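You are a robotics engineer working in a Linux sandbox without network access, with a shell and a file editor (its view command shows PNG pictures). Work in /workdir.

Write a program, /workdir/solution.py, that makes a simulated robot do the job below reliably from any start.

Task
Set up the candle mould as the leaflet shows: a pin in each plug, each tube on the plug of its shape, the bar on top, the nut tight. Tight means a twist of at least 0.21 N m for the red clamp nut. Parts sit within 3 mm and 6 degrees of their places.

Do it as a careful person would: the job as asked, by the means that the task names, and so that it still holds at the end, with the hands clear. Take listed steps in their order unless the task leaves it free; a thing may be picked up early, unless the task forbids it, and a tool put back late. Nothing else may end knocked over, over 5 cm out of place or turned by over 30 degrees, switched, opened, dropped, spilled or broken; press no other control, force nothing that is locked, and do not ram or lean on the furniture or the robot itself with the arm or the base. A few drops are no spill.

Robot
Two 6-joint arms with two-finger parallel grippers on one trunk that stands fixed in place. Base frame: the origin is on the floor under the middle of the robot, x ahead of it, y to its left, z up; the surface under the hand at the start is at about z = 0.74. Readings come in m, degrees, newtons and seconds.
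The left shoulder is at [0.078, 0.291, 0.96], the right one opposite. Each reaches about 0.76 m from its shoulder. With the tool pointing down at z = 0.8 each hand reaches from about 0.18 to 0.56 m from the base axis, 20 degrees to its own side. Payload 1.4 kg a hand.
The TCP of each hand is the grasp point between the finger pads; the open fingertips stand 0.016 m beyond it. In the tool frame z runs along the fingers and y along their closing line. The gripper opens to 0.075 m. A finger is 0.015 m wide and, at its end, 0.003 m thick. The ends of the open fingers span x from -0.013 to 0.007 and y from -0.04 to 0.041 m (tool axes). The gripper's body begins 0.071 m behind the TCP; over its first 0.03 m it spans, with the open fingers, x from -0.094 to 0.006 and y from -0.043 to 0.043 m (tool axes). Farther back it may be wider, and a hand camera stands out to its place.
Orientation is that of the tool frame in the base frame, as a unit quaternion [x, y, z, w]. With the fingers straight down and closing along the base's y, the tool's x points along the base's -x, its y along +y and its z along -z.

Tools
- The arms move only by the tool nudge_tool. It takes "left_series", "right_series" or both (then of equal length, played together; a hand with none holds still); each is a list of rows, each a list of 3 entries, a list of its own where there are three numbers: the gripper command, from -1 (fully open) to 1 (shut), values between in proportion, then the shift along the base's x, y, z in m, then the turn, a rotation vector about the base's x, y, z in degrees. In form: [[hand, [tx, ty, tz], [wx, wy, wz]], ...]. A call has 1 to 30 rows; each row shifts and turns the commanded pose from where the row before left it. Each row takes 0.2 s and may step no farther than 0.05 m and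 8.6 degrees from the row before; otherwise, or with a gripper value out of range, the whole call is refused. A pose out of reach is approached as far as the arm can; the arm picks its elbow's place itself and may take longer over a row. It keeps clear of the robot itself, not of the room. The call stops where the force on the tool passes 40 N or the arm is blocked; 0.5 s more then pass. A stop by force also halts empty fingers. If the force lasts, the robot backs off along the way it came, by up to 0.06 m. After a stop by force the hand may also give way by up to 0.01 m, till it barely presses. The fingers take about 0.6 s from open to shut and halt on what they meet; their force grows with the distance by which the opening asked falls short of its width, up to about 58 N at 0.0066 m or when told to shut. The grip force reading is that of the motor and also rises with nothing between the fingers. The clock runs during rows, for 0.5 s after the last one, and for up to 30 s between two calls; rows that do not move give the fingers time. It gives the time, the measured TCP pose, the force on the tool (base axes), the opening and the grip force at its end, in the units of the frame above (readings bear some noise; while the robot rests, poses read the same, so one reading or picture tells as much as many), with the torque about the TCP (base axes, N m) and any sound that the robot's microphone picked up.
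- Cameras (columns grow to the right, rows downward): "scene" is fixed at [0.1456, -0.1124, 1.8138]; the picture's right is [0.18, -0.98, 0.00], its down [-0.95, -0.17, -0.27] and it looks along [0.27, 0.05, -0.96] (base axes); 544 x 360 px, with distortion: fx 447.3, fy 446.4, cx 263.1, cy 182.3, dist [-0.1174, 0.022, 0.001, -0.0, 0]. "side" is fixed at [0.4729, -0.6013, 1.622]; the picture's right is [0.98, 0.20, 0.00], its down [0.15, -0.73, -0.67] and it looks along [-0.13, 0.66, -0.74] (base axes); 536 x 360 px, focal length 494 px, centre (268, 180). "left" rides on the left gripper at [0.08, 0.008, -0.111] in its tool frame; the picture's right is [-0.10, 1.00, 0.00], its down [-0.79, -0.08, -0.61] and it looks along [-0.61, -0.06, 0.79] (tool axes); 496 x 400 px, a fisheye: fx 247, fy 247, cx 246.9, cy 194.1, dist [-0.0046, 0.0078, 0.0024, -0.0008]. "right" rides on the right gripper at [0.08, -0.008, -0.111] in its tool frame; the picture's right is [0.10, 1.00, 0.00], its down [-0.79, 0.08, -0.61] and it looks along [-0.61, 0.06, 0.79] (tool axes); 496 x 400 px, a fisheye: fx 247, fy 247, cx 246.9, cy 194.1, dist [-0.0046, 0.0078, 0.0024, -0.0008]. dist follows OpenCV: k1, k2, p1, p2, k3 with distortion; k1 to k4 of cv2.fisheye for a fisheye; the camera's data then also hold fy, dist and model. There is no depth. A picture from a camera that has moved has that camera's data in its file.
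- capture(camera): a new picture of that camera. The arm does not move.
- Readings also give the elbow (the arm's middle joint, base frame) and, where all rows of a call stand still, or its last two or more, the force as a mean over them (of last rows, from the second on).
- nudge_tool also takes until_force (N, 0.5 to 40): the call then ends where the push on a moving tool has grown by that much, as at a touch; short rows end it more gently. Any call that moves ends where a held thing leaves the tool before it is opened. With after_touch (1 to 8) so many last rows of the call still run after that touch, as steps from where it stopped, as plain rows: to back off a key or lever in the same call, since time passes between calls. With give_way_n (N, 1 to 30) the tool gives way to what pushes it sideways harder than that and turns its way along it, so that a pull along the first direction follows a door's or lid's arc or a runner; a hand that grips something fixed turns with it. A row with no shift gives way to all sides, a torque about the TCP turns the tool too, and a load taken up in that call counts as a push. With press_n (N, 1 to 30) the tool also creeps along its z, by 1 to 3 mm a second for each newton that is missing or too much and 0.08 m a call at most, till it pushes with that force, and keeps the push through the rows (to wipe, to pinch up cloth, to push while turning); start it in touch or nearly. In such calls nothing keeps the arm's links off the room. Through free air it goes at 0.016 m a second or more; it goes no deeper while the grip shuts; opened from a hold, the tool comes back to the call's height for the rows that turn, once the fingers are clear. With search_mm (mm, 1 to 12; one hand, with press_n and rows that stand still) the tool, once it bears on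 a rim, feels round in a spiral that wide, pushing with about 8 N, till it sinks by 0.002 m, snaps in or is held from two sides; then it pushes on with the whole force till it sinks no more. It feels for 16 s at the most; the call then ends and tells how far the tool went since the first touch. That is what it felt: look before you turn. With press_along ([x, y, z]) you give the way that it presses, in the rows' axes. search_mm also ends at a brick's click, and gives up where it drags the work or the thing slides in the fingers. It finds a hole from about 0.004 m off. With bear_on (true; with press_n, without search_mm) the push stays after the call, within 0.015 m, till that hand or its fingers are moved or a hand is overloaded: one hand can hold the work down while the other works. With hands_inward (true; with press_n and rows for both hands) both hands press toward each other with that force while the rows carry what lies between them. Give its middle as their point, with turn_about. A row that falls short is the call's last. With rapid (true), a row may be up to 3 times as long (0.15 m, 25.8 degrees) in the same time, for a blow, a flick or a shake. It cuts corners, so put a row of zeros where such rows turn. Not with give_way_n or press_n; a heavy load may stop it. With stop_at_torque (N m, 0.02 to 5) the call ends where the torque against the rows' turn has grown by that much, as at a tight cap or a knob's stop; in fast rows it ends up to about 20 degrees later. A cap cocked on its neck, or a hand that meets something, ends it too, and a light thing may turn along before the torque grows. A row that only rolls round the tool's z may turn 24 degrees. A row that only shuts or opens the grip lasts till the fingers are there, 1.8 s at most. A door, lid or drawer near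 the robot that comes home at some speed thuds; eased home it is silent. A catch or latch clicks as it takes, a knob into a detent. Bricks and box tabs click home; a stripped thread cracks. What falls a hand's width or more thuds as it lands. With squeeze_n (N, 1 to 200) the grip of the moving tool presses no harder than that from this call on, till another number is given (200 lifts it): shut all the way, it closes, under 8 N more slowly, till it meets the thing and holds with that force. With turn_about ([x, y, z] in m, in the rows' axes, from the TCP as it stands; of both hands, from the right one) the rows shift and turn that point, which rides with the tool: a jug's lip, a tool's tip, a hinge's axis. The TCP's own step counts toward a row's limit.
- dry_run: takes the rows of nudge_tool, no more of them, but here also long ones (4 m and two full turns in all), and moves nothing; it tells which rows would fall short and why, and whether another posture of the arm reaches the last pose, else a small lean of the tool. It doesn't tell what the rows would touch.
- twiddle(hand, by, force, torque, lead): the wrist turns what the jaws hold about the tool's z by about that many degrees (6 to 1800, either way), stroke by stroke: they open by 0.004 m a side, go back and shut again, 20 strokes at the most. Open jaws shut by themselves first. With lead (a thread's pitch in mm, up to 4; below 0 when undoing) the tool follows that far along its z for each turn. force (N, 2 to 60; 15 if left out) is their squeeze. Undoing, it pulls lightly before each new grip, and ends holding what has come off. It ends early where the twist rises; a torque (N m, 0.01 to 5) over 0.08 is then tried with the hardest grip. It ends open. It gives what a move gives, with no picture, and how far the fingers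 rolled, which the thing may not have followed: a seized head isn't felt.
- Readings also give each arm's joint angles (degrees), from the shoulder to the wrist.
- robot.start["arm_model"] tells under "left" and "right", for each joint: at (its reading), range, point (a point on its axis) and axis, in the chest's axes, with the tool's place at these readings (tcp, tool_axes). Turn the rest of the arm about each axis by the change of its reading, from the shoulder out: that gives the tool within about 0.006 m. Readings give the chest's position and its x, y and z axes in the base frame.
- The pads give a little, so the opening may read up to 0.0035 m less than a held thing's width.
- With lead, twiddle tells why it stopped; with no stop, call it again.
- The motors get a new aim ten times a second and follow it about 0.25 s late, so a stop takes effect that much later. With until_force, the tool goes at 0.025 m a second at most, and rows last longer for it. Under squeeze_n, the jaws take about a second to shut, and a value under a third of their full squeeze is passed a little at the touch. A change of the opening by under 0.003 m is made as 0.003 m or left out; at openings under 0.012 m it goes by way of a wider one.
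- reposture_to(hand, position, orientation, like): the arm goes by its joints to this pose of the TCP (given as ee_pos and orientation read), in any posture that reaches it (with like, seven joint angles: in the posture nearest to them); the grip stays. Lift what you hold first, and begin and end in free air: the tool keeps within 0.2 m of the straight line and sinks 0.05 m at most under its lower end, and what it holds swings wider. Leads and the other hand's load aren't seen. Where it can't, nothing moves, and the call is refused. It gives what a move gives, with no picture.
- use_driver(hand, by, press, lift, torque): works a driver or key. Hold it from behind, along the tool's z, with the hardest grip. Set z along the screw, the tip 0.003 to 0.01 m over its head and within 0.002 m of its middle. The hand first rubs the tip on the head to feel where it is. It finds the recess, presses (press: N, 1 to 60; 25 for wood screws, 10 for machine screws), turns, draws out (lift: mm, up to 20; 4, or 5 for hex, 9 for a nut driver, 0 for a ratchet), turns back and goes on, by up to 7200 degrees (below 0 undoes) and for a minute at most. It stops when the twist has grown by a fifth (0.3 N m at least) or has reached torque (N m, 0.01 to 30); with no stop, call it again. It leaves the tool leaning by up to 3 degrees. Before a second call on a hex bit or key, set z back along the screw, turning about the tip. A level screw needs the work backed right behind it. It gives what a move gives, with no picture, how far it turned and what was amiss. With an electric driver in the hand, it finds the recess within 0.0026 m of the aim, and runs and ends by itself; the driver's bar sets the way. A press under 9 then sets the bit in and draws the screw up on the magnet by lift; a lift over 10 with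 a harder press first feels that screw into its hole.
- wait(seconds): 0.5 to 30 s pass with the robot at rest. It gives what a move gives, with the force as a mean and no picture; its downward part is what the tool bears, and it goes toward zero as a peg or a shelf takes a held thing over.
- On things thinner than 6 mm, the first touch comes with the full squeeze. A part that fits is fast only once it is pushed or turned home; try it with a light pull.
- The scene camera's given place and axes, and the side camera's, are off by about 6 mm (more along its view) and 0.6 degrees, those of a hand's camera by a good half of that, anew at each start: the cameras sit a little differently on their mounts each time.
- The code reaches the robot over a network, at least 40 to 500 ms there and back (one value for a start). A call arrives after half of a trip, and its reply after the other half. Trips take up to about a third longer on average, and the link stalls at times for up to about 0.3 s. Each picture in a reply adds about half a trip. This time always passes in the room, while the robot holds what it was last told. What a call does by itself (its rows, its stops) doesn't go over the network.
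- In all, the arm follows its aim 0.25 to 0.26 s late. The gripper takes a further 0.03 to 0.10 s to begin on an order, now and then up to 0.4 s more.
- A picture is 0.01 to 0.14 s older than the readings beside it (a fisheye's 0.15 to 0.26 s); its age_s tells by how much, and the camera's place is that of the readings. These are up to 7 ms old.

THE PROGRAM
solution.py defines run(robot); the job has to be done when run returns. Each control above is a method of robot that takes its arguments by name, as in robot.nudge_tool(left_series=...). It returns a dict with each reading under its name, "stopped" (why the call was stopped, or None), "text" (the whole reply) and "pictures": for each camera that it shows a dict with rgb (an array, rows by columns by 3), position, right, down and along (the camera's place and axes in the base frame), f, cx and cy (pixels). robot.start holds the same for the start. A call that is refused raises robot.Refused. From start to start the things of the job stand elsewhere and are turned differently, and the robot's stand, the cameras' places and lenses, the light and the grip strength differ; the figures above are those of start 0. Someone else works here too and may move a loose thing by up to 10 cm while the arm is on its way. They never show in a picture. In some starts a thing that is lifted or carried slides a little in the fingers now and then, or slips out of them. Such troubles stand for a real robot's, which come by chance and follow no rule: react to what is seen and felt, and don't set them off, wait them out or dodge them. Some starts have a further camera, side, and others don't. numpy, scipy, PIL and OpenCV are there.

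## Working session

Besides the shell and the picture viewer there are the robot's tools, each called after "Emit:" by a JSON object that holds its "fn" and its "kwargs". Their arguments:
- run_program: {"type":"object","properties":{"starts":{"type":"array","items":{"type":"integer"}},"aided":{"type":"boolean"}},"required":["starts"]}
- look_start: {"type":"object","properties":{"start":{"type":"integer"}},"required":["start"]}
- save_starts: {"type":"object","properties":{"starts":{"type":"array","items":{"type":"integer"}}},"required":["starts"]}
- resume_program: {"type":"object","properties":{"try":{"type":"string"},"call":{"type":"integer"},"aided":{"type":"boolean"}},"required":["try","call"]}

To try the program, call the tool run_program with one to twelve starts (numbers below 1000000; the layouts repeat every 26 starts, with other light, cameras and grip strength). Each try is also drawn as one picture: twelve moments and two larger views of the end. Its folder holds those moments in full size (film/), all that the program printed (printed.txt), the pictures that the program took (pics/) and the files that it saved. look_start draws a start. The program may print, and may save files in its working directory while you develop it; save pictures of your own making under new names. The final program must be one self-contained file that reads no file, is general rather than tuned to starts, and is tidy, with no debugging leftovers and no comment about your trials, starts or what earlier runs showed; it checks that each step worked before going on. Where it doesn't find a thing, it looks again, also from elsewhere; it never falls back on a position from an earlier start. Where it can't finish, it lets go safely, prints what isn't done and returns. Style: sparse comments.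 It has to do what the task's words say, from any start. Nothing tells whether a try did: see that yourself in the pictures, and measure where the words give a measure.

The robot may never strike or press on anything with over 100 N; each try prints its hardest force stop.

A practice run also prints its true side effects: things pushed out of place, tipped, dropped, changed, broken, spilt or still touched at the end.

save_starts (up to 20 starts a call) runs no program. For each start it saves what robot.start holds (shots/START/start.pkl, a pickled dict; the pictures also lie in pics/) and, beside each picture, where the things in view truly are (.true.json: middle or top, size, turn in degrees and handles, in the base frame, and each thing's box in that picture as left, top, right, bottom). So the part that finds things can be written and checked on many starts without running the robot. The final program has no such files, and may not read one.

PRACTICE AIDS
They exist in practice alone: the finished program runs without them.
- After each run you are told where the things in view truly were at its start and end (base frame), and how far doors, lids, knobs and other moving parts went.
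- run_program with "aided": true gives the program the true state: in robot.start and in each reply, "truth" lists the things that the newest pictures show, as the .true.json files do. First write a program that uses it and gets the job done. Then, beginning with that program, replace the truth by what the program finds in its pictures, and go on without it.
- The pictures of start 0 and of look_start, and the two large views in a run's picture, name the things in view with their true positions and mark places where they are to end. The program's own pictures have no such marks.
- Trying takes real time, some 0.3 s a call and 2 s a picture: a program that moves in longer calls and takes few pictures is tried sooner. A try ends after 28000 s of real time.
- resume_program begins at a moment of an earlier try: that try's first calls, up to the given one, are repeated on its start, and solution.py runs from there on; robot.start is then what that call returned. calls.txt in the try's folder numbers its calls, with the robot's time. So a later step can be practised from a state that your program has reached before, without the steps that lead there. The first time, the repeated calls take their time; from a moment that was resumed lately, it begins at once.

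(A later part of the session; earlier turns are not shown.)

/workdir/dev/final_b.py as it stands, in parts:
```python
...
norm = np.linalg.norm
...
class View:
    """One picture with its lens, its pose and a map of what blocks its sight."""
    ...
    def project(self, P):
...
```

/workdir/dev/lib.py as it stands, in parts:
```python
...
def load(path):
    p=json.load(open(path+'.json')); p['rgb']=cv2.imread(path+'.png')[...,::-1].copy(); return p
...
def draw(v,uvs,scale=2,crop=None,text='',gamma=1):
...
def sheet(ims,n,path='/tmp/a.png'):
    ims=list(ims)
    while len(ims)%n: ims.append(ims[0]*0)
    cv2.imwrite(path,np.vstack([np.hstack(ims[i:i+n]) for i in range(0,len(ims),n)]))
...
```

Emit:
{"fn": "run_program", "kwargs": {"starts": [116,117,118,119,120,121,122,123,124,125,126,127]}}

```text
start 116: the program ran to its end; ended at 1068 s after 465 calls; force stops 0; side effects: none; picture: runs/037_start116/film.png
truly, at the start (base frame, m): wick pin middle [0.41, -0.102, 0.793], turned -85.0 degrees; wick pin middle [0.446, -0.099, 0.793], turned -85.0 degrees; wick pin middle [0.482, -0.095, 0.793], turned -85.0 degrees; wick pin middle [0.517, -0.092, 0.793], turned -85.0 degrees; round mould tube middle [0.464, 0.283, 0.775], turned 138.0 degrees; square mould tube middle [0.338, 0.285, 0.775], turned 133.0 degrees; oval mould tube middle [0.549, 0.357, 0.775], turned -52.0 degrees; hexagonal mould tube middle [0.396, 0.379, 0.775], turned -113.0 degrees; wick bar middle [0.359, 0.081, 0.745], turned 69.0 degrees; red clamp nut middle [0.383, -0.186, 0.747], turned 37.0 degrees; orange ring tile middle [0.349, -0.377, 0.754], turned -82.0 degrees; indigo ring tile middle [0.349, -0.465, 0.754], turned -82.0 degrees; green ring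 tile middle [0.349, -0.289, 0.754], turned -98.0 degrees; yellow ring tile middle [0.423, -0.377, 0.754], turned -98.0 degrees; magenta ring tile middle [0.423, -0.465, 0.754], turned -98.0 degrees; teal ring tile middle [0.423, -0.289, 0.754], turned -86.0 degrees
truly, at the end (base frame, m): wick pin middle [0.48, -0.006, 0.805], turned -60.0 degrees; wick pin middle [0.479, 0.05, 0.805], turned -60.0 degrees; wick pin middle [0.479, 0.138, 0.805], turned -90.0 degrees; wick pin middle [0.48, 0.194, 0.805], turned -59.0 degrees; round mould tube middle [0.479, 0.195, 0.795], turned 3.0 degrees; square mould tube middle [0.479, 0.139, 0.795], turned 0.0 degrees; oval mould tube middle [0.48, 0.051, 0.795], turned -90.0 degrees; hexagonal mould tube middle [0.48, -0.005, 0.795], turned 150.0 degrees; wick bar middle [0.48, 0.095, 0.835], turned 90.0 degrees; red clamp nut middle [0.479, 0.095, 0.847], turned 10.0 degrees; indigo ring tile middle [0.349, -0.465, 0.754], turned -82.0 degrees; orange ring tile middle [0.349, -0.377, 0.754], turned -82.0 degrees; magenta ring tile middle [0.423, -0.465, 0.754], turned -98.0 degrees; yellow ring tile middle [0.423, -0.377, 0.754], turned -98.0 degrees; green ring tile middle [0.349, -0.289, 0.754], turned -98.0 degrees; vermilion ring tile middle [0.497, -0.465, 0.754], turned -94.0 degrees
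Trying again, as the left arm was stopped on its way.
Trying again, as the round tube is not where it was.
The mould is set up, and the nut took a twist of 0.50 N m.

start 117: the program ran to its end; ended at 1295 s after 499 calls; force stops 0; side effects: none; picture: runs/037_start117/film.png
truly, at the start (base frame, m): wick pin middle [0.481, -0.136, 0.793], turned -98.0 degrees; wick pin middle [0.517, -0.142, 0.793], turned -98.0 degrees; wick pin middle [0.552, -0.147, 0.793], turned -98.0 degrees; round mould tube middle [0.431, 0.35, 0.775], turned 91.0 degrees; square mould tube middle [0.399, 0.214, 0.775], turned -75.0 degrees; oval mould tube middle [0.595, 0.332, 0.775], turned -15.0 degrees; hexagonal mould tube middle [0.517, 0.375, 0.775], turned -112.0 degrees; wick bar middle [0.414, -0.05, 0.745], turned -96.0 degrees; red clamp nut middle [0.441, 0.115, 0.747], turned 88.0 degrees; indigo ring tile middle [0.399, -0.465, 0.754], turned -82.0 degrees; orange ring tile middle [0.399, -0.377, 0.754], turned -82.0 degrees; green ring tile middle [0.399, -0.289, 0.754], turned -98.0 degrees; candle mould base middle [0.53, 0.095, 0.796], turned -90.0 degrees; magenta ring tile middle [0.473, -0.465, 0.754], turned -98.0 degrees; yellow ring tile middle [0.473, -0.377, 0.754], turned -98.0 degrees; teal ring tile middle [0.473, -0.289, 0.754], turned -86.0 degrees
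truly, at the end (base frame, m): wick pin middle [0.529, 0.195, 0.805], turned -85.0 degrees; wick pin middle [0.531, 0.139, 0.805], turned -60.0 degrees; wick pin middle [0.531, 0.052, 0.805], turned -60.0 degrees; round mould tube middle [0.53, 0.196, 0.795], turned -14.0 degrees; square mould tube middle [0.53, 0.139, 0.795], turned 180.0 degrees; oval mould tube middle [0.53, 0.051, 0.795], turned -92.0 degrees; hexagonal mould tube middle [0.53, -0.005, 0.795], turned 150.0 degrees; wick bar middle [0.531, 0.095, 0.835], turned -90.0 degrees; red clamp nut middle [0.53, 0.096, 0.847], turned 44.0 degrees; indigo ring tile middle [0.399, -0.465, 0.754], turned -82.0 degrees; orange ring tile middle [0.399, -0.377, 0.754], turned -82.0 degrees; magenta ring tile middle [0.473, -0.465, 0.754], turned -98.0 degrees; green ring tile middle [0.399, -0.289, 0.754], turned -98.0 degrees; yellow ring tile middle [0.473, -0.377, 0.754], turned -98.0 degrees
The mould is set up, and the nut took a twist of 0.46 N m.

start 118: the program ran to its end; ended at 1123 s after 555 calls; force stops 0; side effects: none; picture: runs/037_start118/film.png
truly, at the start (base frame, m): wick pin middle [0.435, -0.208, 0.793], turned -98.0 degrees; wick pin middle [0.47, -0.213, 0.793], turned -98.0 degrees; wick pin middle [0.506, -0.219, 0.793], turned -98.0 degrees; wick pin middle [0.542, -0.224, 0.793], turned -98.0 degrees; round mould tube middle [0.484, 0.221, 0.775], turned -62.0 degrees; square mould tube middle [0.57, 0.182, 0.775], turned 47.0 degrees; oval mould tube middle [0.577, 0.273, 0.775], turned 146.0 degrees; hexagonal mould tube middle [0.384, 0.235, 0.775], turned -98.0 degrees; wick bar middle [0.436, -0.014, 0.745], turned -101.0 degrees; red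 clamp nut middle [0.687, -0.31, 0.747], turned 10.0 degrees; orange ring tile middle [0.399, -0.477, 0.754], turned -82.0 degrees; green ring tile middle [0.399, -0.389, 0.754], turned -98.0 degrees; indigo ring tile middle [0.399, -0.565, 0.754], turned -82.0 degrees; yellow ring tile middle [0.473, -0.477, 0.754], turned -98.0 degrees; teal ring tile middle [0.473, -0.389, 0.754], turned -86.0 degrees; magenta ring tile middle [0.473, -0.565, 0.754], turned -98.0 degrees
truly, at the end (base frame, m): wick pin middle [0.53, -0.106, 0.805], turned -60.0 degrees; wick pin middle [0.53, -0.05, 0.805], turned -75.0 degrees; wick pin middle [0.53, 0.038, 0.805], turned -78.0 degrees; wick pin middle [0.53, 0.094, 0.805], turned -78.0 degrees; round mould tube middle [0.53, 0.095, 0.795], turned -107.0 degrees; square mould tube middle [0.53, 0.039, 0.795], turned 0.0 degrees; oval mould tube middle [0.53, -0.049, 0.795], turned 90.0 degrees; hexagonal mould tube middle [0.53, -0.105, 0.795], turned -91.0 degrees; wick bar middle [0.53, -0.005, 0.835], turned -90.0 degrees; red clamp nut middle [0.53, -0.005, 0.847], turned 49.0 degrees; orange ring tile middle [0.399, -0.477, 0.754], turned -82.0 degrees; indigo ring tile middle [0.399, -0.565, 0.754], turned -82.0 degrees; green ring tile middle [0.399, -0.389, 0.754], turned -98.0 degrees; yellow ring tile middle [0.473, -0.477, 0.754], turned -98.0 degrees; magenta ring tile middle [0.473, -0.565, 0.754], turned -98.0 degrees; teal ring tile middle [0.473, -0.389, 0.754], turned -86.0 degrees
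Trying again, as the nut is not where it was.
The mould is set up, and the nut took a twist of 0.39 N m.

start 119: the program ran to its end; ended at 968 s after 417 calls; force stops 0; side effects: none; picture: runs/037_start119/film.png
truly, at the start (base frame, m): wick pin middle [0.448, -0.236, 0.793], turned -64.0 degrees; wick pin middle [0.48, -0.22, 0.793], turned -64.0 degrees; wick pin middle [0.512, -0.204, 0.793], turned -64.0 degrees; wick pin middle [0.545, -0.188, 0.793], turned -64.0 degrees; round mould tube middle [0.362, 0.208, 0.775], turned -13.0 degrees; square mould tube middle [0.564, 0.22, 0.775], turned -121.0 degrees; oval mould tube middle [0.568, 0.068, 0.775], turned 83.0 degrees; hexagonal mould tube middle [0.406, 0.308, 0.775], turned 87.0 degrees; wick bar middle [0.351, 0.016, 0.745], turned -78.0 degrees; red clamp nut middle [0.345, -0.232, 0.747], turned 10.0 degrees; orange ring tile middle [0.349, -0.427, 0.754], turned -82.0 degrees; indigo ring tile middle [0.349, -0.515, 0.754], turned -82.0 degrees; green ring tile middle [0.349, -0.339, 0.754], turned -98.0 degrees; yellow ring tile middle [0.423, -0.427, 0.754], turned -98.0 degrees; magenta ring tile middle [0.423, -0.515, 0.754], turned -98.0 degrees; candle mould base middle [0.48, 0.045, 0.796], turned -90.0 degrees
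truly, at the end (base frame, m): wick pin middle [0.481, 0.0, 0.805], turned -61.0 degrees; wick pin middle [0.48, 0.088, 0.805], turned -75.0 degrees; wick pin middle [0.48, 0.146, 0.805], turned -48.0 degrees; round mould tube middle [0.48, 0.145, 0.795], turned -89.0 degrees; square mould tube middle [0.48, 0.089, 0.795], turned -180.0 degrees; oval mould tube middle [0.48, 0.001, 0.795], turned 90.0 degrees; hexagonal mould tube middle [0.48, -0.055, 0.795], turned 30.0 degrees; wick bar middle [0.48, 0.045, 0.835], turned -90.0 degrees; red clamp nut middle [0.48, 0.045, 0.847], turned 21.0 degrees; indigo ring tile middle [0.349, -0.515, 0.754], turned -82.0 degrees; orange ring tile middle [0.349, -0.427, 0.754], turned -82.0 degrees; magenta ring tile middle [0.423, -0.515, 0.754], turned -98.0 degrees; green ring tile middle [0.349, -0.339, 0.754], turned -98.0 degrees; yellow ring tile middle [0.423, -0.427, 0.754], turned -98.0 degrees; teal ring tile middle [0.423, -0.339, 0.754], turned -86.0 degrees; vermilion ring tile middle [0.497, -0.515, 0.754], turned -94.0 degrees
The mould is set up, and the nut took a twist of 0.38 N m.

start 120: the program ran to its end; ended at 940 s after 436 calls; force stops 0; side effects: none; picture: runs/037_start120/film.png
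truly, at the start (base frame, m): wick pin middle [0.382, -0.146, 0.793], turned -118.0 degrees; wick pin middle [0.414, -0.163, 0.793], turned -118.0 degrees; wick pin middle [0.446, -0.18, 0.793], turned -118.0 degrees; wick pin middle [0.478, -0.196, 0.793], turned -118.0 degrees; round mould tube middle [0.572, 0.169, 0.775], turned 96.0 degrees; square mould tube middle [0.523, 0.28, 0.775], turned 34.0 degrees; oval mould tube middle [0.32, 0.204, 0.775], turned 11.0 degrees; hexagonal mould tube middle [0.419, 0.238, 0.775], turned -161.0 degrees; wick bar middle [0.317, -0.073, 0.745], turned -94.0 degrees; red clamp nut middle [0.575, -0.014, 0.747], turned -160.0 degrees; orange ring tile middle [0.349, -0.427, 0.754], turned -82.0 degrees; indigo ring tile middle [0.349, -0.515, 0.754], turned -82.0 degrees; green ring tile middle [0.349, -0.339, 0.754], turned -98.0 degrees; yellow ring tile middle [0.423, -0.427, 0.754], turned -98.0 degrees; magenta ring tile middle [0.423, -0.515, 0.754], turned -98.0 degrees; teal ring tile middle [0.423, -0.339, 0.754], turned -86.0 degrees
truly, at the end (base frame, m): wick pin middle [0.481, -0.056, 0.805], turned -60.0 degrees; wick pin middle [0.481, 0.0, 0.805], turned -75.0 degrees; wick pin middle [0.48, 0.088, 0.805], turned -90.0 degrees; wick pin middle [0.48, 0.144, 0.805], turned -105.0 degrees; round mould tube middle [0.48, 0.145, 0.795], turned 21.0 degrees; square mould tube middle [0.481, 0.089, 0.795], turned -90.0 degrees; oval mould tube middle [0.48, 0.001, 0.795], turned 87.0 degrees; hexagonal mould tube middle [0.48, -0.055, 0.795], turned 150.0 degrees; wick bar middle [0.481, 0.044, 0.835], turned -90.0 degrees; red clamp nut middle [0.48, 0.045, 0.847], turned -141.0 degrees; indigo ring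 tile middle [0.349, -0.515, 0.754], turned -82.0 degrees; orange ring tile middle [0.349, -0.427, 0.754], turned -82.0 degrees; green ring tile middle [0.349, -0.339, 0.754], turned -98.0 degrees; magenta ring tile middle [0.423, -0.515, 0.754], turned -98.0 degrees; yellow ring tile middle [0.423, -0.427, 0.754], turned -98.0 degrees; teal ring tile middle [0.423, -0.339, 0.754], turned -86.0 degrees
Trying again, as the oval tube is not between the fingers.
The mould is set up, and the nut took a twist of 0.44 N m.

start 121: the program ran to its end; ended at 1032 s after 486 calls; force stops 0; side effects: none; picture: runs/037_start121/film.png
truly, at the start (base frame, m): wick pin middle [0.391, -0.179, 0.793], turned -95.0 degrees; wick pin middle [0.427, -0.183, 0.793], turned -95.0 degrees; wick pin middle [0.463, -0.186, 0.793], turned -95.0 degrees; wick pin middle [0.499, -0.189, 0.793], turned -95.0 degrees; round mould tube middle [0.385, 0.315, 0.775], turned -61.0 degrees; square mould tube middle [0.357, 0.232, 0.775], turned 173.0 degrees; oval mould tube middle [0.569, 0.171, 0.775], turned 51.0 degrees; hexagonal mould tube middle [0.504, 0.285, 0.775], turned 120.0 degrees; wick bar middle [0.371, 0.065, 0.745], turned 76.0 degrees; red clamp nut middle [0.567, 0.05, 0.747], turned 164.0 degrees; orange ring tile middle [0.349, -0.427, 0.754], turned -82.0 degrees; indigo ring tile middle [0.349, -0.515, 0.754], turned -82.0 degrees; green ring tile middle [0.349, -0.339, 0.754], turned -98.0 degrees; yellow ring tile middle [0.423, -0.427, 0.754], turned -98.0 degrees; magenta ring tile middle [0.423, -0.515, 0.754], turned -98.0 degrees; teal ring tile middle [0.423, -0.339, 0.754], turned -86.0 degrees
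truly, at the end (base frame, m): wick pin middle [0.48, 0.145, 0.805], turned -47.0 degrees; wick pin middle [0.479, 0.089, 0.805], turned -72.0 degrees; wick pin middle [0.479, 0.0, 0.805], turned -63.0 degrees; round mould tube middle [0.48, 0.145, 0.795], turned -154.0 degrees; square mould tube middle [0.48, 0.089, 0.795], turned 90.0 degrees; oval mould tube middle [0.48, 0.001, 0.795], turned 92.0 degrees; hexagonal mould tube middle [0.479, -0.055, 0.795], turned 89.0 degrees; wick bar middle [0.479, 0.045, 0.835], turned 90.0 degrees; red clamp nut middle [0.48, 0.045, 0.847], turned -168.0 degrees; indigo ring tile middle [0.349, -0.515, 0.754], turned -82.0 degrees; orange ring tile middle [0.349, -0.427, 0.754], turned -82.0 degrees; magenta ring tile middle [0.423, -0.515, 0.754], turned -98.0 degrees; green ring tile middle [0.349, -0.339, 0.754], turned -98.0 degrees; yellow ring tile middle [0.423, -0.427, 0.754], turned -98.0 degrees; teal ring tile middle [0.423, -0.339, 0.754], turned -86.0 degrees; vermilion ring tile middle [0.497, -0.515, 0.754], turned -94.0 degrees
Trying again, as the bar does not sit right.
The mould is set up, and the nut took a twist of 0.39 N m.

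start 122: the program ran to its end; ended at 988 s after 477 calls; force stops 0; side effects: none; picture: runs/037_start122/film.png
truly, at the start (base frame, m): wick pin middle [0.486, -0.032, 0.793], turned -120.0 degrees; wick pin middle [0.517, -0.051, 0.793], turned -120.0 degrees; wick pin middle [0.548, -0.069, 0.793], turned -120.0 degrees; wick pin middle [0.579, -0.087, 0.793], turned -120.0 degrees; round mould tube middle [0.43, 0.483, 0.775], turned 51.0 degrees; square mould tube middle [0.699, 0.44, 0.775], turned -155.0 degrees; oval mould tube middle [0.386, 0.242, 0.775], turned -178.0 degrees; hexagonal mould tube middle [0.562, 0.408, 0.775], turned 12.0 degrees; wick bar middle [0.449, 0.274, 0.745], turned -86.0 degrees; red clamp nut middle [0.374, 0.064, 0.747], turned 36.0 degrees; indigo ring tile middle [0.399, -0.365, 0.754], turned -82.0 degrees; orange ring tile middle [0.399, -0.277, 0.754], turned -82.0 degrees; magenta ring tile middle [0.473, -0.365, 0.754], turned -98.0 degrees; yellow ring tile middle [0.473, -0.277, 0.754], turned -98.0 degrees; green ring tile middle [0.399, -0.189, 0.754], turned -98.0 degrees; vermilion ring tile middle [0.547, -0.365, 0.754], turned -94.0 degrees
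truly, at the end (base frame, m): wick pin middle [0.53, 0.094, 0.805], turned -114.0 degrees; wick pin middle [0.53, 0.15, 0.805], turned -93.0 degrees; wick pin middle [0.529, 0.239, 0.805], turned -120.0 degrees; wick pin middle [0.53, 0.294, 0.805], turned -89.0 degrees; round mould tube middle [0.53, 0.295, 0.795], turned -54.0 degrees; square mould tube middle [0.53, 0.24, 0.795], turned 180.0 degrees; oval mould tube middle [0.53, 0.151, 0.795], turned -90.0 degrees; hexagonal mould tube middle [0.53, 0.096, 0.795], turned -30.0 degrees; wick bar middle [0.529, 0.195, 0.835], turned -90.0 degrees; red clamp nut middle [0.53, 0.196, 0.847], turned 36.0 degrees; indigo ring tile middle [0.399, -0.365, 0.754], turned -82.0 degrees; orange ring tile middle [0.399, -0.277, 0.754], turned -82.0 degrees; magenta ring tile middle [0.473, -0.365, 0.754], turned -98.0 degrees
The mould is set up, and the nut took a twist of 0.38 N m.

start 123: the program ran to its end; ended at 1222 s after 513 calls; force stops 0; side effects: none; picture: runs/037_start123/film.png
truly, at the start (base frame, m): wick pin middle [0.409, -0.115, 0.793], turned -158.0 degrees; wick pin middle [0.423, -0.149, 0.793], turned -158.0 degrees; wick pin middle [0.437, -0.182, 0.793], turned -158.0 degrees; wick pin middle [0.45, -0.215, 0.793], turned -158.0 degrees; round mould tube middle [0.513, 0.113, 0.775], turned 27.0 degrees; square mould tube middle [0.748, 0.107, 0.775], turned -52.0 degrees; oval mould tube middle [0.593, 0.211, 0.775], turned -98.0 degrees; hexagonal mould tube middle [0.715, 0.194, 0.775], turned -124.0 degrees; wick bar middle [0.52, 0.033, 0.745], turned -131.0 degrees; red clamp nut middle [0.333, -0.198, 0.747], turned 169.0 degrees; amber ring tile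 middle [0.252, -0.485, 0.754], turned -135.0 degrees; blue ring tile middle [0.314, -0.423, 0.754], turned -139.0 degrees; vermilion ring tile middle [0.2, -0.433, 0.754], turned -139.0 degrees; lime ring tile middle [0.262, -0.371, 0.754], turned -135.0 degrees; red ring tile middle [0.376, -0.361, 0.754], turned -131.0 degrees; magenta ring tile middle [0.147, -0.38, 0.754], turned -143.0 degrees
truly, at the end (base frame, m): wick pin middle [0.653, 0.047, 0.805], turned -109.0 degrees; wick pin middle [0.613, 0.007, 0.805], turned -137.0 degrees; wick pin middle [0.551, -0.055, 0.805], turned -152.0 degrees; wick pin middle [0.513, -0.095, 0.805], turned -135.0 degrees; round mould tube middle [0.653, 0.047, 0.795], turned -17.0 degrees; square mould tube middle [0.614, 0.007, 0.795], turned -45.0 degrees; oval mould tube middle [0.552, -0.055, 0.795], turned -135.0 degrees; hexagonal mould tube middle [0.512, -0.095, 0.795], turned -135.0 degrees; wick bar middle [0.583, -0.024, 0.835], turned -135.0 degrees; red clamp nut middle [0.583, -0.024, 0.847], turned -112.0 degrees; amber ring tile middle [0.252, -0.485, 0.754], turned -135.0 degrees; leaflet middle [0.22, -0.715, 0.873], turned -135.0 degrees; vermilion ring tile middle [0.2, -0.433, 0.754], turned -139.0 degrees; blue ring tile middle [0.314, -0.423, 0.754], turned -139.0 degrees; lime ring tile middle [0.262, -0.371, 0.754], turned -135.0 degrees; magenta ring tile middle [0.147, -0.38, 0.754], turned -143.0 degrees
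The mould is set up, and the nut took a twist of 0.40 N m.

start 124: the program ran to its end; ended at 1267 s after 556 calls; force stops 0; side effects: none; picture: runs/037_start124/film.png
truly, at the start (base frame, m): wick pin middle [0.407, -0.247, 0.793], turned -92.0 degrees; wick pin middle [0.443, -0.248, 0.793], turned -92.0 degrees; wick pin middle [0.479, -0.249, 0.793], turned -92.0 degrees; wick pin middle [0.515, -0.25, 0.793], turned -92.0 degrees; round mould tube middle [0.574, 0.228, 0.775], turned -86.0 degrees; square mould tube middle [0.498, 0.186, 0.775], turned -43.0 degrees; oval mould tube middle [0.618, 0.024, 0.775], turned 121.0 degrees; hexagonal mould tube middle [0.385, 0.214, 0.775], turned -94.0 degrees; wick bar middle [0.406, -0.061, 0.745], turned -66.0 degrees; red clamp nut middle [0.615, -0.069, 0.747], turned 13.0 degrees; wick pin block middle [0.46, -0.247, 0.753], turned -92.0 degrees; green ring tile middle [0.399, -0.389, 0.754], turned -98.0 degrees; teal ring tile middle [0.473, -0.389, 0.754], turned -86.0 degrees; orange ring tile middle [0.399, -0.477, 0.754], turned -82.0 degrees; violet ring tile middle [0.547, -0.389, 0.754], turned -90.0 degrees; candle mould base middle [0.53, -0.005, 0.796], turned -90.0 degrees
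truly, at the end (base frame, m): wick pin middle [0.53, 0.095, 0.805], turned -43.0 degrees; wick pin middle [0.53, 0.039, 0.805], turned -75.0 degrees; wick pin middle [0.53, -0.05, 0.805], turned -75.0 degrees; wick pin middle [0.531, -0.106, 0.805], turned -79.0 degrees; round mould tube middle [0.53, 0.095, 0.795], turned -146.0 degrees; square mould tube middle [0.53, 0.039, 0.795], turned -90.0 degrees; oval mould tube middle [0.53, -0.049, 0.795], turned 90.0 degrees; hexagonal mould tube middle [0.53, -0.105, 0.795], turned -90.0 degrees; wick bar middle [0.53, -0.005, 0.835], turned 90.0 degrees; red clamp nut middle [0.53, -0.005, 0.847], turned 11.0 degrees; orange ring tile middle [0.399, -0.477, 0.754], turned -82.0 degrees; indigo ring tile middle [0.399, -0.565, 0.754], turned -82.0 degrees; green ring tile middle [0.399, -0.389, 0.754], turned -98.0 degrees; yellow ring tile middle [0.473, -0.477, 0.754], turned -98.0 degrees; magenta ring tile middle [0.473, -0.565, 0.754], turned -98.0 degrees; teal ring tile middle [0.473, -0.389, 0.754], turned -86.0 degrees
The mould is set up, and the nut took a twist of 0.39 N m.

start 125: the program ran to its end; ended at 1064 s after 458 calls; force stops 0; side effects: none; picture: runs/037_start125/film.png
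truly, at the start (base frame, m): wick pin middle [0.465, -0.245, 0.793], turned -78.0 degrees; wick pin middle [0.5, -0.238, 0.793], turned -78.0 degrees; wick pin middle [0.535, -0.23, 0.793], turned -78.0 degrees; wick pin middle [0.57, -0.223, 0.793], turned -78.0 degrees; round mould tube middle [0.405, 0.239, 0.775], turned 59.0 degrees; square mould tube middle [0.328, 0.236, 0.775], turned 41.0 degrees; oval mould tube middle [0.564, 0.063, 0.775], turned -173.0 degrees; hexagonal mould tube middle [0.537, 0.236, 0.775], turned 119.0 degrees; wick bar middle [0.371, 0.041, 0.745], turned -86.0 degrees; red clamp nut middle [0.328, -0.158, 0.747], turned -25.0 degrees; orange ring tile middle [0.349, -0.477, 0.754], turned -82.0 degrees; green ring tile middle [0.349, -0.389, 0.754], turned -98.0 degrees; indigo ring tile middle [0.349, -0.565, 0.754], turned -82.0 degrees; yellow ring tile middle [0.423, -0.477, 0.754], turned -98.0 degrees; teal ring tile middle [0.423, -0.389, 0.754], turned -86.0 degrees; magenta ring tile middle [0.423, -0.565, 0.754], turned -98.0 degrees
truly, at the end (base frame, m): wick pin middle [0.48, -0.106, 0.805], turned -60.0 degrees; wick pin middle [0.481, -0.05, 0.805], turned -76.0 degrees; wick pin middle [0.48, 0.038, 0.805], turned -74.0 degrees; wick pin middle [0.48, 0.095, 0.805], turned -60.0 degrees; round mould tube middle [0.48, 0.095, 0.795], turned -17.0 degrees; square mould tube middle [0.48, 0.039, 0.795], turned -1.0 degrees; oval mould tube middle [0.48, -0.049, 0.795], turned -91.0 degrees; hexagonal mould tube middle [0.48, -0.105, 0.795], turned 90.0 degrees; wick bar middle [0.48, -0.005, 0.835], turned -90.0 degrees; red clamp nut middle [0.48, -0.005, 0.847], turned -8.0 degrees; orange ring tile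 middle [0.349, -0.477, 0.754], turned -82.0 degrees; indigo ring tile middle [0.349, -0.565, 0.754], turned -82.0 degrees; green ring tile middle [0.349, -0.389, 0.754], turned -98.0 degrees; yellow ring tile middle [0.423, -0.477, 0.754], turned -98.0 degrees; magenta ring tile middle [0.423, -0.565, 0.754], turned -98.0 degrees; teal ring tile middle [0.423, -0.389, 0.754], turned -86.0 degrees
The mould is set up, and the nut took a twist of 0.35 N m.

start 126: the program ran to its end; ended at 1062 s after 463 calls; force stops 0; side effects: none; picture: runs/037_start126/film.png
truly, at the start (base frame, m): wick pin middle [0.46, -0.153, 0.793], turned -89.0 degrees; wick pin middle [0.496, -0.152, 0.793], turned -89.0 degrees; wick pin middle [0.532, -0.152, 0.793], turned -89.0 degrees; wick pin middle [0.568, -0.151, 0.793], turned -89.0 degrees; round mould tube middle [0.551, 0.289, 0.775], turned -77.0 degrees; square mould tube middle [0.401, 0.234, 0.775], turned 32.0 degrees; oval mould tube middle [0.564, 0.105, 0.775], turned -171.0 degrees; hexagonal mould tube middle [0.319, 0.269, 0.775], turned 178.0 degrees; wick bar middle [0.365, -0.031, 0.745], turned 112.0 degrees; red clamp nut middle [0.513, -0.222, 0.747], turned 11.0 degrees; orange ring tile middle [0.349, -0.427, 0.754], turned -82.0 degrees; indigo ring tile middle [0.349, -0.515, 0.754], turned -82.0 degrees; green ring tile middle [0.349, -0.339, 0.754], turned -98.0 degrees; yellow ring tile middle [0.423, -0.427, 0.754], turned -98.0 degrees; candle mould base middle [0.48, 0.045, 0.796], turned -90.0 degrees; magenta ring tile middle [0.423, -0.515, 0.754], turned -98.0 degrees
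truly, at the end (base frame, m): wick pin middle [0.481, 0.0, 0.805], turned -62.0 degrees; wick pin middle [0.48, 0.088, 0.805], turned -74.0 degrees; wick pin middle [0.48, 0.144, 0.805], turned -76.0 degrees; round mould tube middle [0.48, 0.145, 0.795], turned -166.0 degrees; square mould tube middle [0.48, 0.089, 0.795], turned -90.0 degrees; oval mould tube middle [0.48, 0.001, 0.795], turned 90.0 degrees; hexagonal mould tube middle [0.48, -0.055, 0.795], turned 150.0 degrees; wick bar middle [0.481, 0.045, 0.835], turned 90.0 degrees; red clamp nut middle [0.48, 0.045, 0.847], turned 69.0 degrees; indigo ring tile middle [0.349, -0.515, 0.754], turned -82.0 degrees; orange ring tile middle [0.349, -0.427, 0.754], turned -82.0 degrees; magenta ring tile middle [0.423, -0.515, 0.754], turned -98.0 degrees; green ring tile middle [0.349, -0.339, 0.754], turned -98.0 degrees; yellow ring tile middle [0.423, -0.427, 0.754], turned -98.0 degrees; teal ring tile middle [0.423, -0.339, 0.754], turned -86.0 degrees; vermilion ring tile middle [0.497, -0.515, 0.754], turned -94.0 degrees
The mould is set up, and the nut took a twist of 0.39 N m.

start 127: the program ran to its end; ended at 1167 s after 489 calls; force stops 0; side effects: none; picture: runs/037_start127/film.png
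truly, at the start (base frame, m): wick pin middle [0.403, -0.189, 0.793], turned -100.0 degrees; wick pin middle [0.438, -0.196, 0.793], turned -100.0 degrees; wick pin middle [0.474, -0.202, 0.793], turned -100.0 degrees; wick pin middle [0.509, -0.208, 0.793], turned -100.0 degrees; round mould tube middle [0.517, 0.182, 0.775], turned -53.0 degrees; square mould tube middle [0.377, 0.271, 0.775], turned 122.0 degrees; oval mould tube middle [0.617, -0.026, 0.775], turned -5.0 degrees; hexagonal mould tube middle [0.486, 0.265, 0.775], turned 21.0 degrees; wick bar middle [0.397, 0.058, 0.745], turned -76.0 degrees; red clamp nut middle [0.463, -0.298, 0.747], turned 33.0 degrees; orange ring tile middle [0.399, -0.477, 0.754], turned -82.0 degrees; green ring tile middle [0.399, -0.389, 0.754], turned -98.0 degrees; indigo ring tile middle [0.399, -0.565, 0.754], turned -82.0 degrees; yellow ring tile middle [0.473, -0.477, 0.754], turned -98.0 degrees; teal ring tile middle [0.473, -0.389, 0.754], turned -86.0 degrees; candle mould base middle [0.53, -0.005, 0.796], turned -90.0 degrees
truly, at the end (base frame, m): wick pin middle [0.53, 0.094, 0.805], turned -44.0 degrees; wick pin middle [0.529, 0.04, 0.805], turned -75.0 degrees; wick pin middle [0.528, -0.049, 0.805], turned -68.0 degrees; round mould tube middle [0.53, 0.095, 0.795], turned -83.0 degrees; square mould tube middle [0.53, 0.039, 0.795], turned 0.0 degrees; oval mould tube middle [0.529, -0.049, 0.795], turned 89.0 degrees; hexagonal mould tube middle [0.529, -0.105, 0.795], turned 30.0 degrees; wick bar middle [0.529, -0.005, 0.835], turned 89.0 degrees; red clamp nut middle [0.529, -0.005, 0.847], turned 55.0 degrees; orange ring tile middle [0.399, -0.477, 0.754], turned -82.0 degrees;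 indigo ring tile middle [0.399, -0.565, 0.754], turned -82.0 degrees; green ring tile middle [0.399, -0.389, 0.754], turned -98.0 degrees; yellow ring tile middle [0.473, -0.477, 0.754], turned -98.0 degrees; magenta ring tile middle [0.473, -0.565, 0.754], turned -98.0 degrees; teal ring tile middle [0.473, -0.389, 0.754], turned -86.0 degrees
Trying again, as the bar does not sit right.
The mould is set up, and the nut took a twist of 0.41 N m.
```

```bash
cd /workdir/dev
cat > endq.py <<'E'
from lib import *
ims=[]
for s,(x,y) in {117:(.53,.095),119:(.48,.045),121:(.48,.045),126:(.48,.045),127:(.53,-.005)}.items():
    fs=[f[:-4] for f in sorted(glob.glob(f'/workdir/runs/037_start{s}/pics/*.png')) if 'scene' not in f and 'side' not in f][-7:]
    best=[]
    for f in fs:
        v=View(load(f)); P=np.array([(x,y+k,.845) for k in (-.1,-.044,.044,.1)]); uv=v.project(P)
        hid=(abs(uv[0,0]-247)<90)&(uv[0,1]>150)
        best.append((min(uv[0,1],30)-100*hid-300*norm(P[0]-v.eye),f,v,uv))
    for _,f,v,uv in sorted(best,key=lambda b:-b[0])[:2]:
        ims.append(draw(v,[],1.7,(247,130,440,250),f'{s} '+f.split('/')[-1],.75))
sheet(ims,2)
E
python3 endq.py
```

```text
(no output)
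```

View /tmp/a.png

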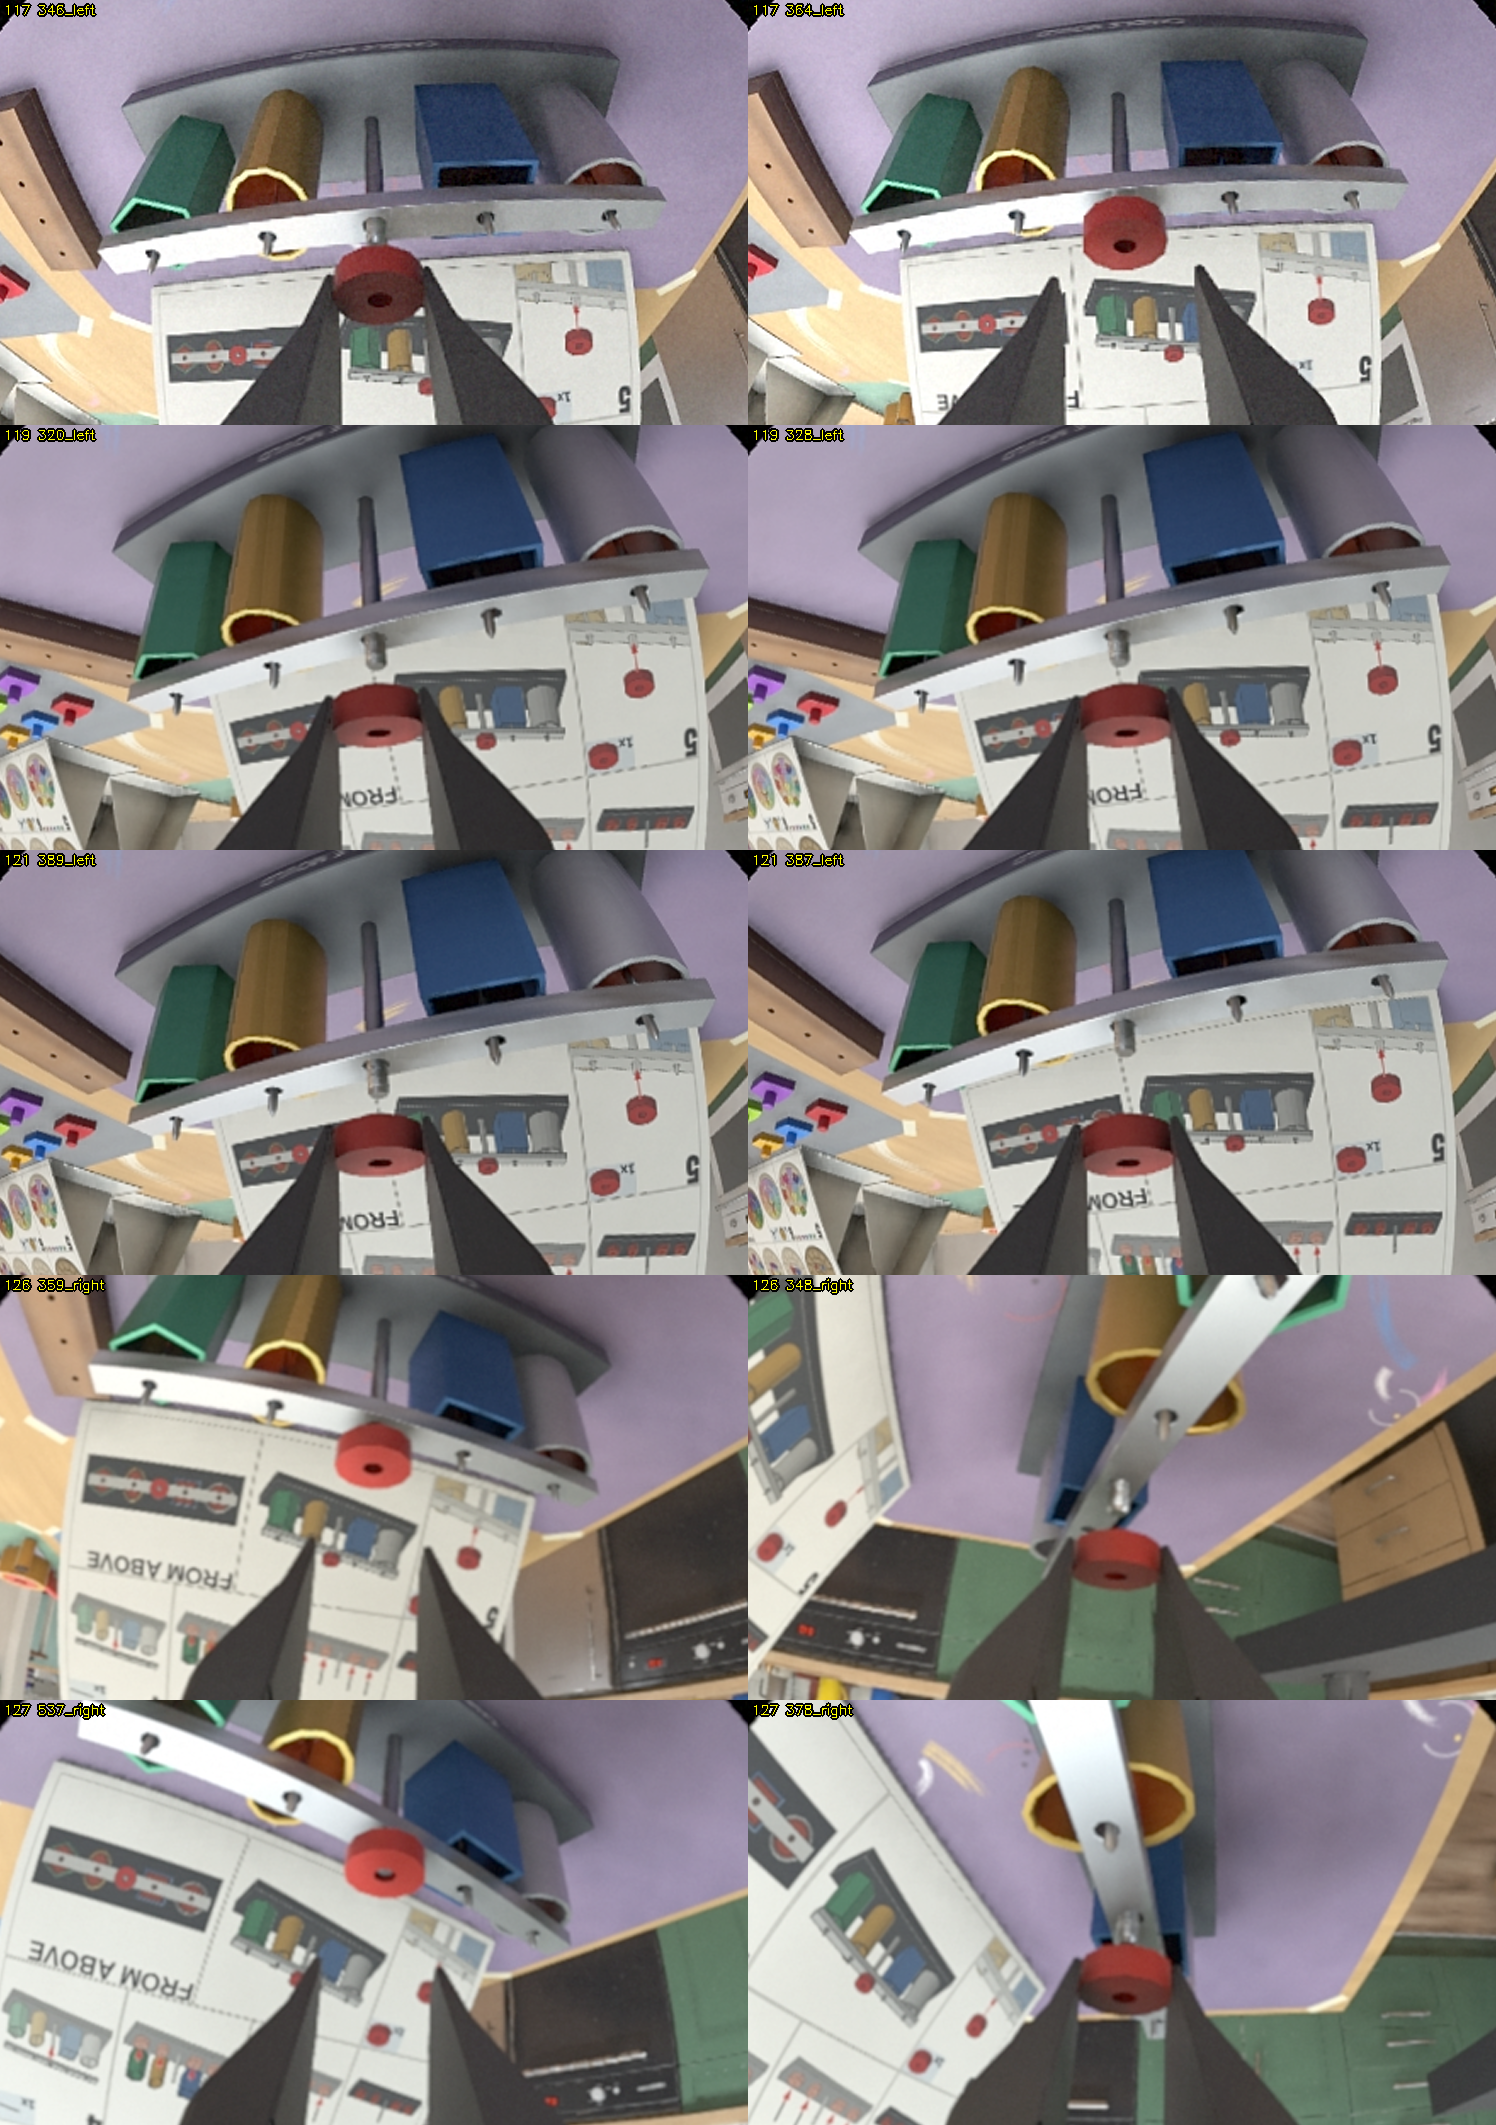

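View /workdir/runs/037_start116/film.png

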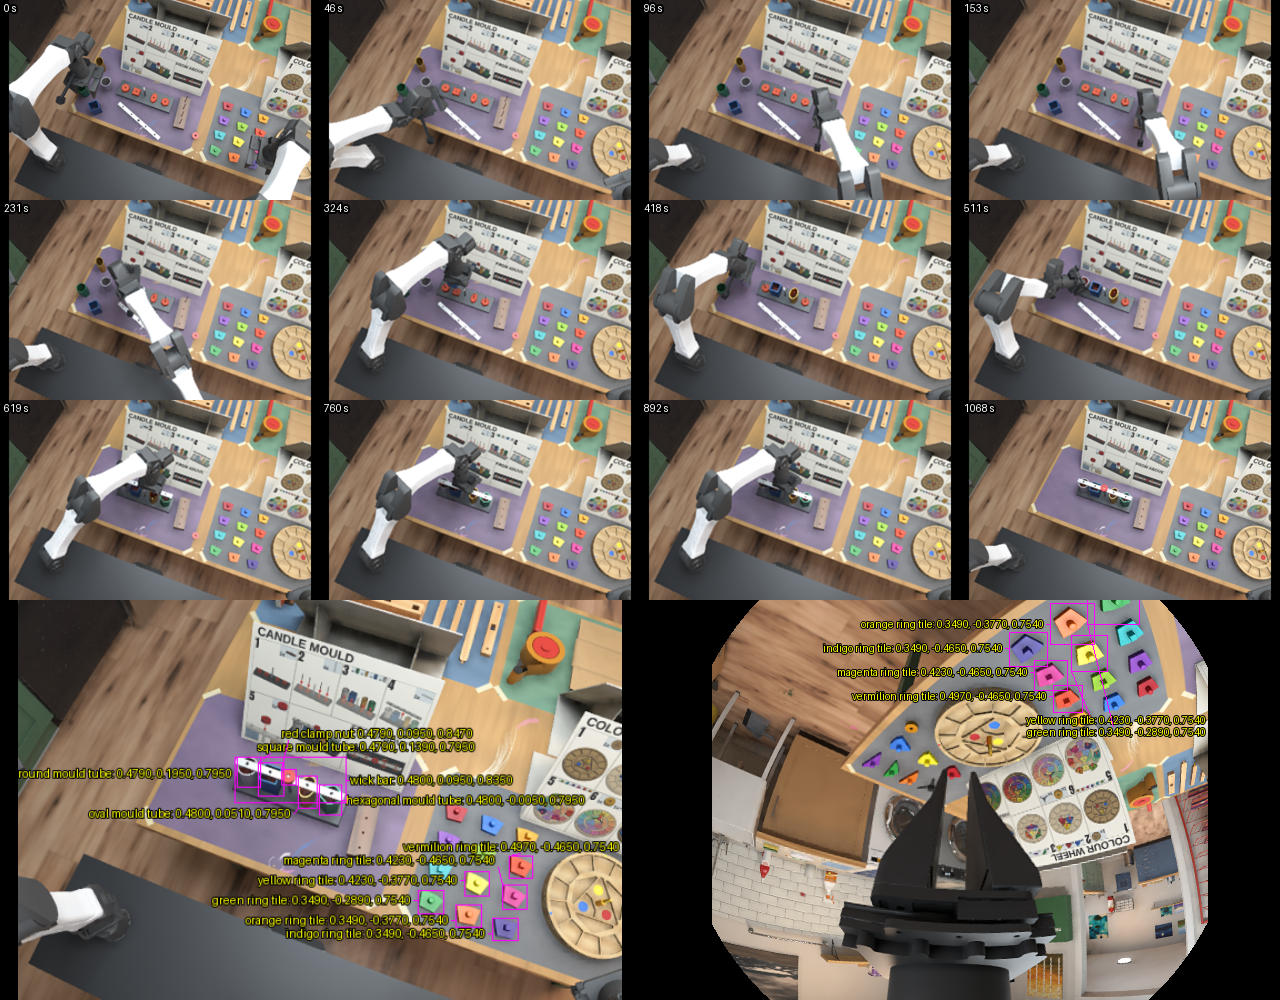

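```bash
cd /workdir/runs; for s in 116 117 118 119 120 121 122 123 124 125 126 127; do echo "$s: $(grep -v -E 's (nudge_tool|capture)$' 037_start$s/calls.txt | head -5 | cut -c1-250)"; done; ls 037_start116/pics | grep png | sed 's/.png//; s/_left/L/; s/_right/R/; s/_scene/S/' | tr '\n' ' '; echo; ls 037_start120/pics | grep png | sed 's/.png//; s/_left/L/; s/_right/R/; s/_scene/S/' | tr '\n' ' '; echo; ls 037_start118/pics | grep png | sed 's/.png//; s/_left/L/; s/_right/R/; s/_scene/S/' | tr '\n' ' '
```

```text
116: 
117: 
118: 
119: 
120: 
121: 
122: 
123: 
124: 
125: 
126: 
127: 
000L 000R 000S 000_side 004S 005S 010L 012L 015L 017L 021L 024L 030R 032R 035R 037R 040R 042R 043S 047R 049R 053R 060R 062R 071R 072S 075R 078R 081R 087R 090R 102R 103S 106R 109R 113R 119R 121R 131R 132S 139L 141L 144L 149L 152L 159L 161S 164L 166L 170L 174L 178L 180L 188L 189S 192L 194L 196L 201L 203L 205L 216L 217S 220L 222L 224L 229L 233S 235S 238L 241L 243S 245S 248L 250L 252L 257L 260L 262L 274L 275S 278L 280L 283L 287L 291L 293L 304L 305S 308L 310L 314L 318L 320L 324L 333L 334S 337L 339L 346L 350L 353L 355L 362L 377L 380L 382L 512L 
000L 000R 000S 000_side 004S 005S 010L 012L 015L 017L 020L 023L 029R 031R 034R 036R 039R 041R 042S 046R 048R 051R 058R 060R 069R 070S 074R 076R 078R 085R 087R 095R 096S 099R 102R 104R 110R 112R 124R 125S 128R 130R 133R 139R 141R 145R 153R 154S 160L 162L 166L 171L 174L 176L 189L 190S 197R 199R 202R 204R 206R 208S 211R 214R 222R 226R 228R 230R 239R 240S 245L 247L 251L 255L 257L 259L 267L 268S 271L 273L 275L 279L 281L 284L 294L 295S 298L 300L 305L 309L 312L 315L 324L 325S 331R 333R 335R 339R 342R 344R 355R 361L 363L 482L 
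000L 000R 000S 000_side 004S 005S 010L 012L 015L 017L 020L 022L 029R 031R 034R 036R 039R 041R 042R 047S 050L 051S 057R 059R 062R 068R 070R 078R 079S 082R 085R 087R 093R 096R 107R 108S 111R 113R 117R 123R 125R 133R 134S 137R 139R 143R 148R 151R 161R 162S 168L 170L 176L 181L 183L 185L 194L 205L 206S 210L 212L 217L 221L 223L 225L 235L 236S 239L 241L 243L 247L 250L 252L 262L 263S 269R 271R 277R 281R 283R 285R 293R 294S 297R 299R 302R 306R 308R 312R 322R 335R 336S 339R 341S 342R 344S 348R 350R 352R 356R 358R 360R 372R 375R 377R 602R 
```

```bash
cd /workdir/dev; cat > seq.py <<'E'
import sys,glob,cv2,numpy as np
ims=[]
for a in sys.argv[1:]:
    s,ns=a.split(':')
    for n in ns.split(','):
        f=glob.glob(f'/workdir/runs/037_start{s}/pics/{int(n):03d}_*.png')[0]
        im=cv2.imread(f); im=im[:300,:496] if 'scene' not in f else im[20:320,24:520]
        im=(255*(im/255.)**.75).astype(np.uint8); im=cv2.resize(im,None,fx=.8,fy=.8,interpolation=cv2.INTER_AREA)
        cv2.putText(im,f'{s} {n}',(5,232),0,.55,(0,255,255),2); ims.append(im)
while len(ims)%4: ims.append(0*ims[0])
cv2.imwrite('/tmp/a.png',np.vstack([np.hstack(ims[i:i+4]) for i in range(0,len(ims),4)]))
E
python3 seq.py 116:217,220,224,229,233,238,241,243 120:190,199,202,204,206,208 118:336,339,341,342,344,348
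```

```text
(no output)
```

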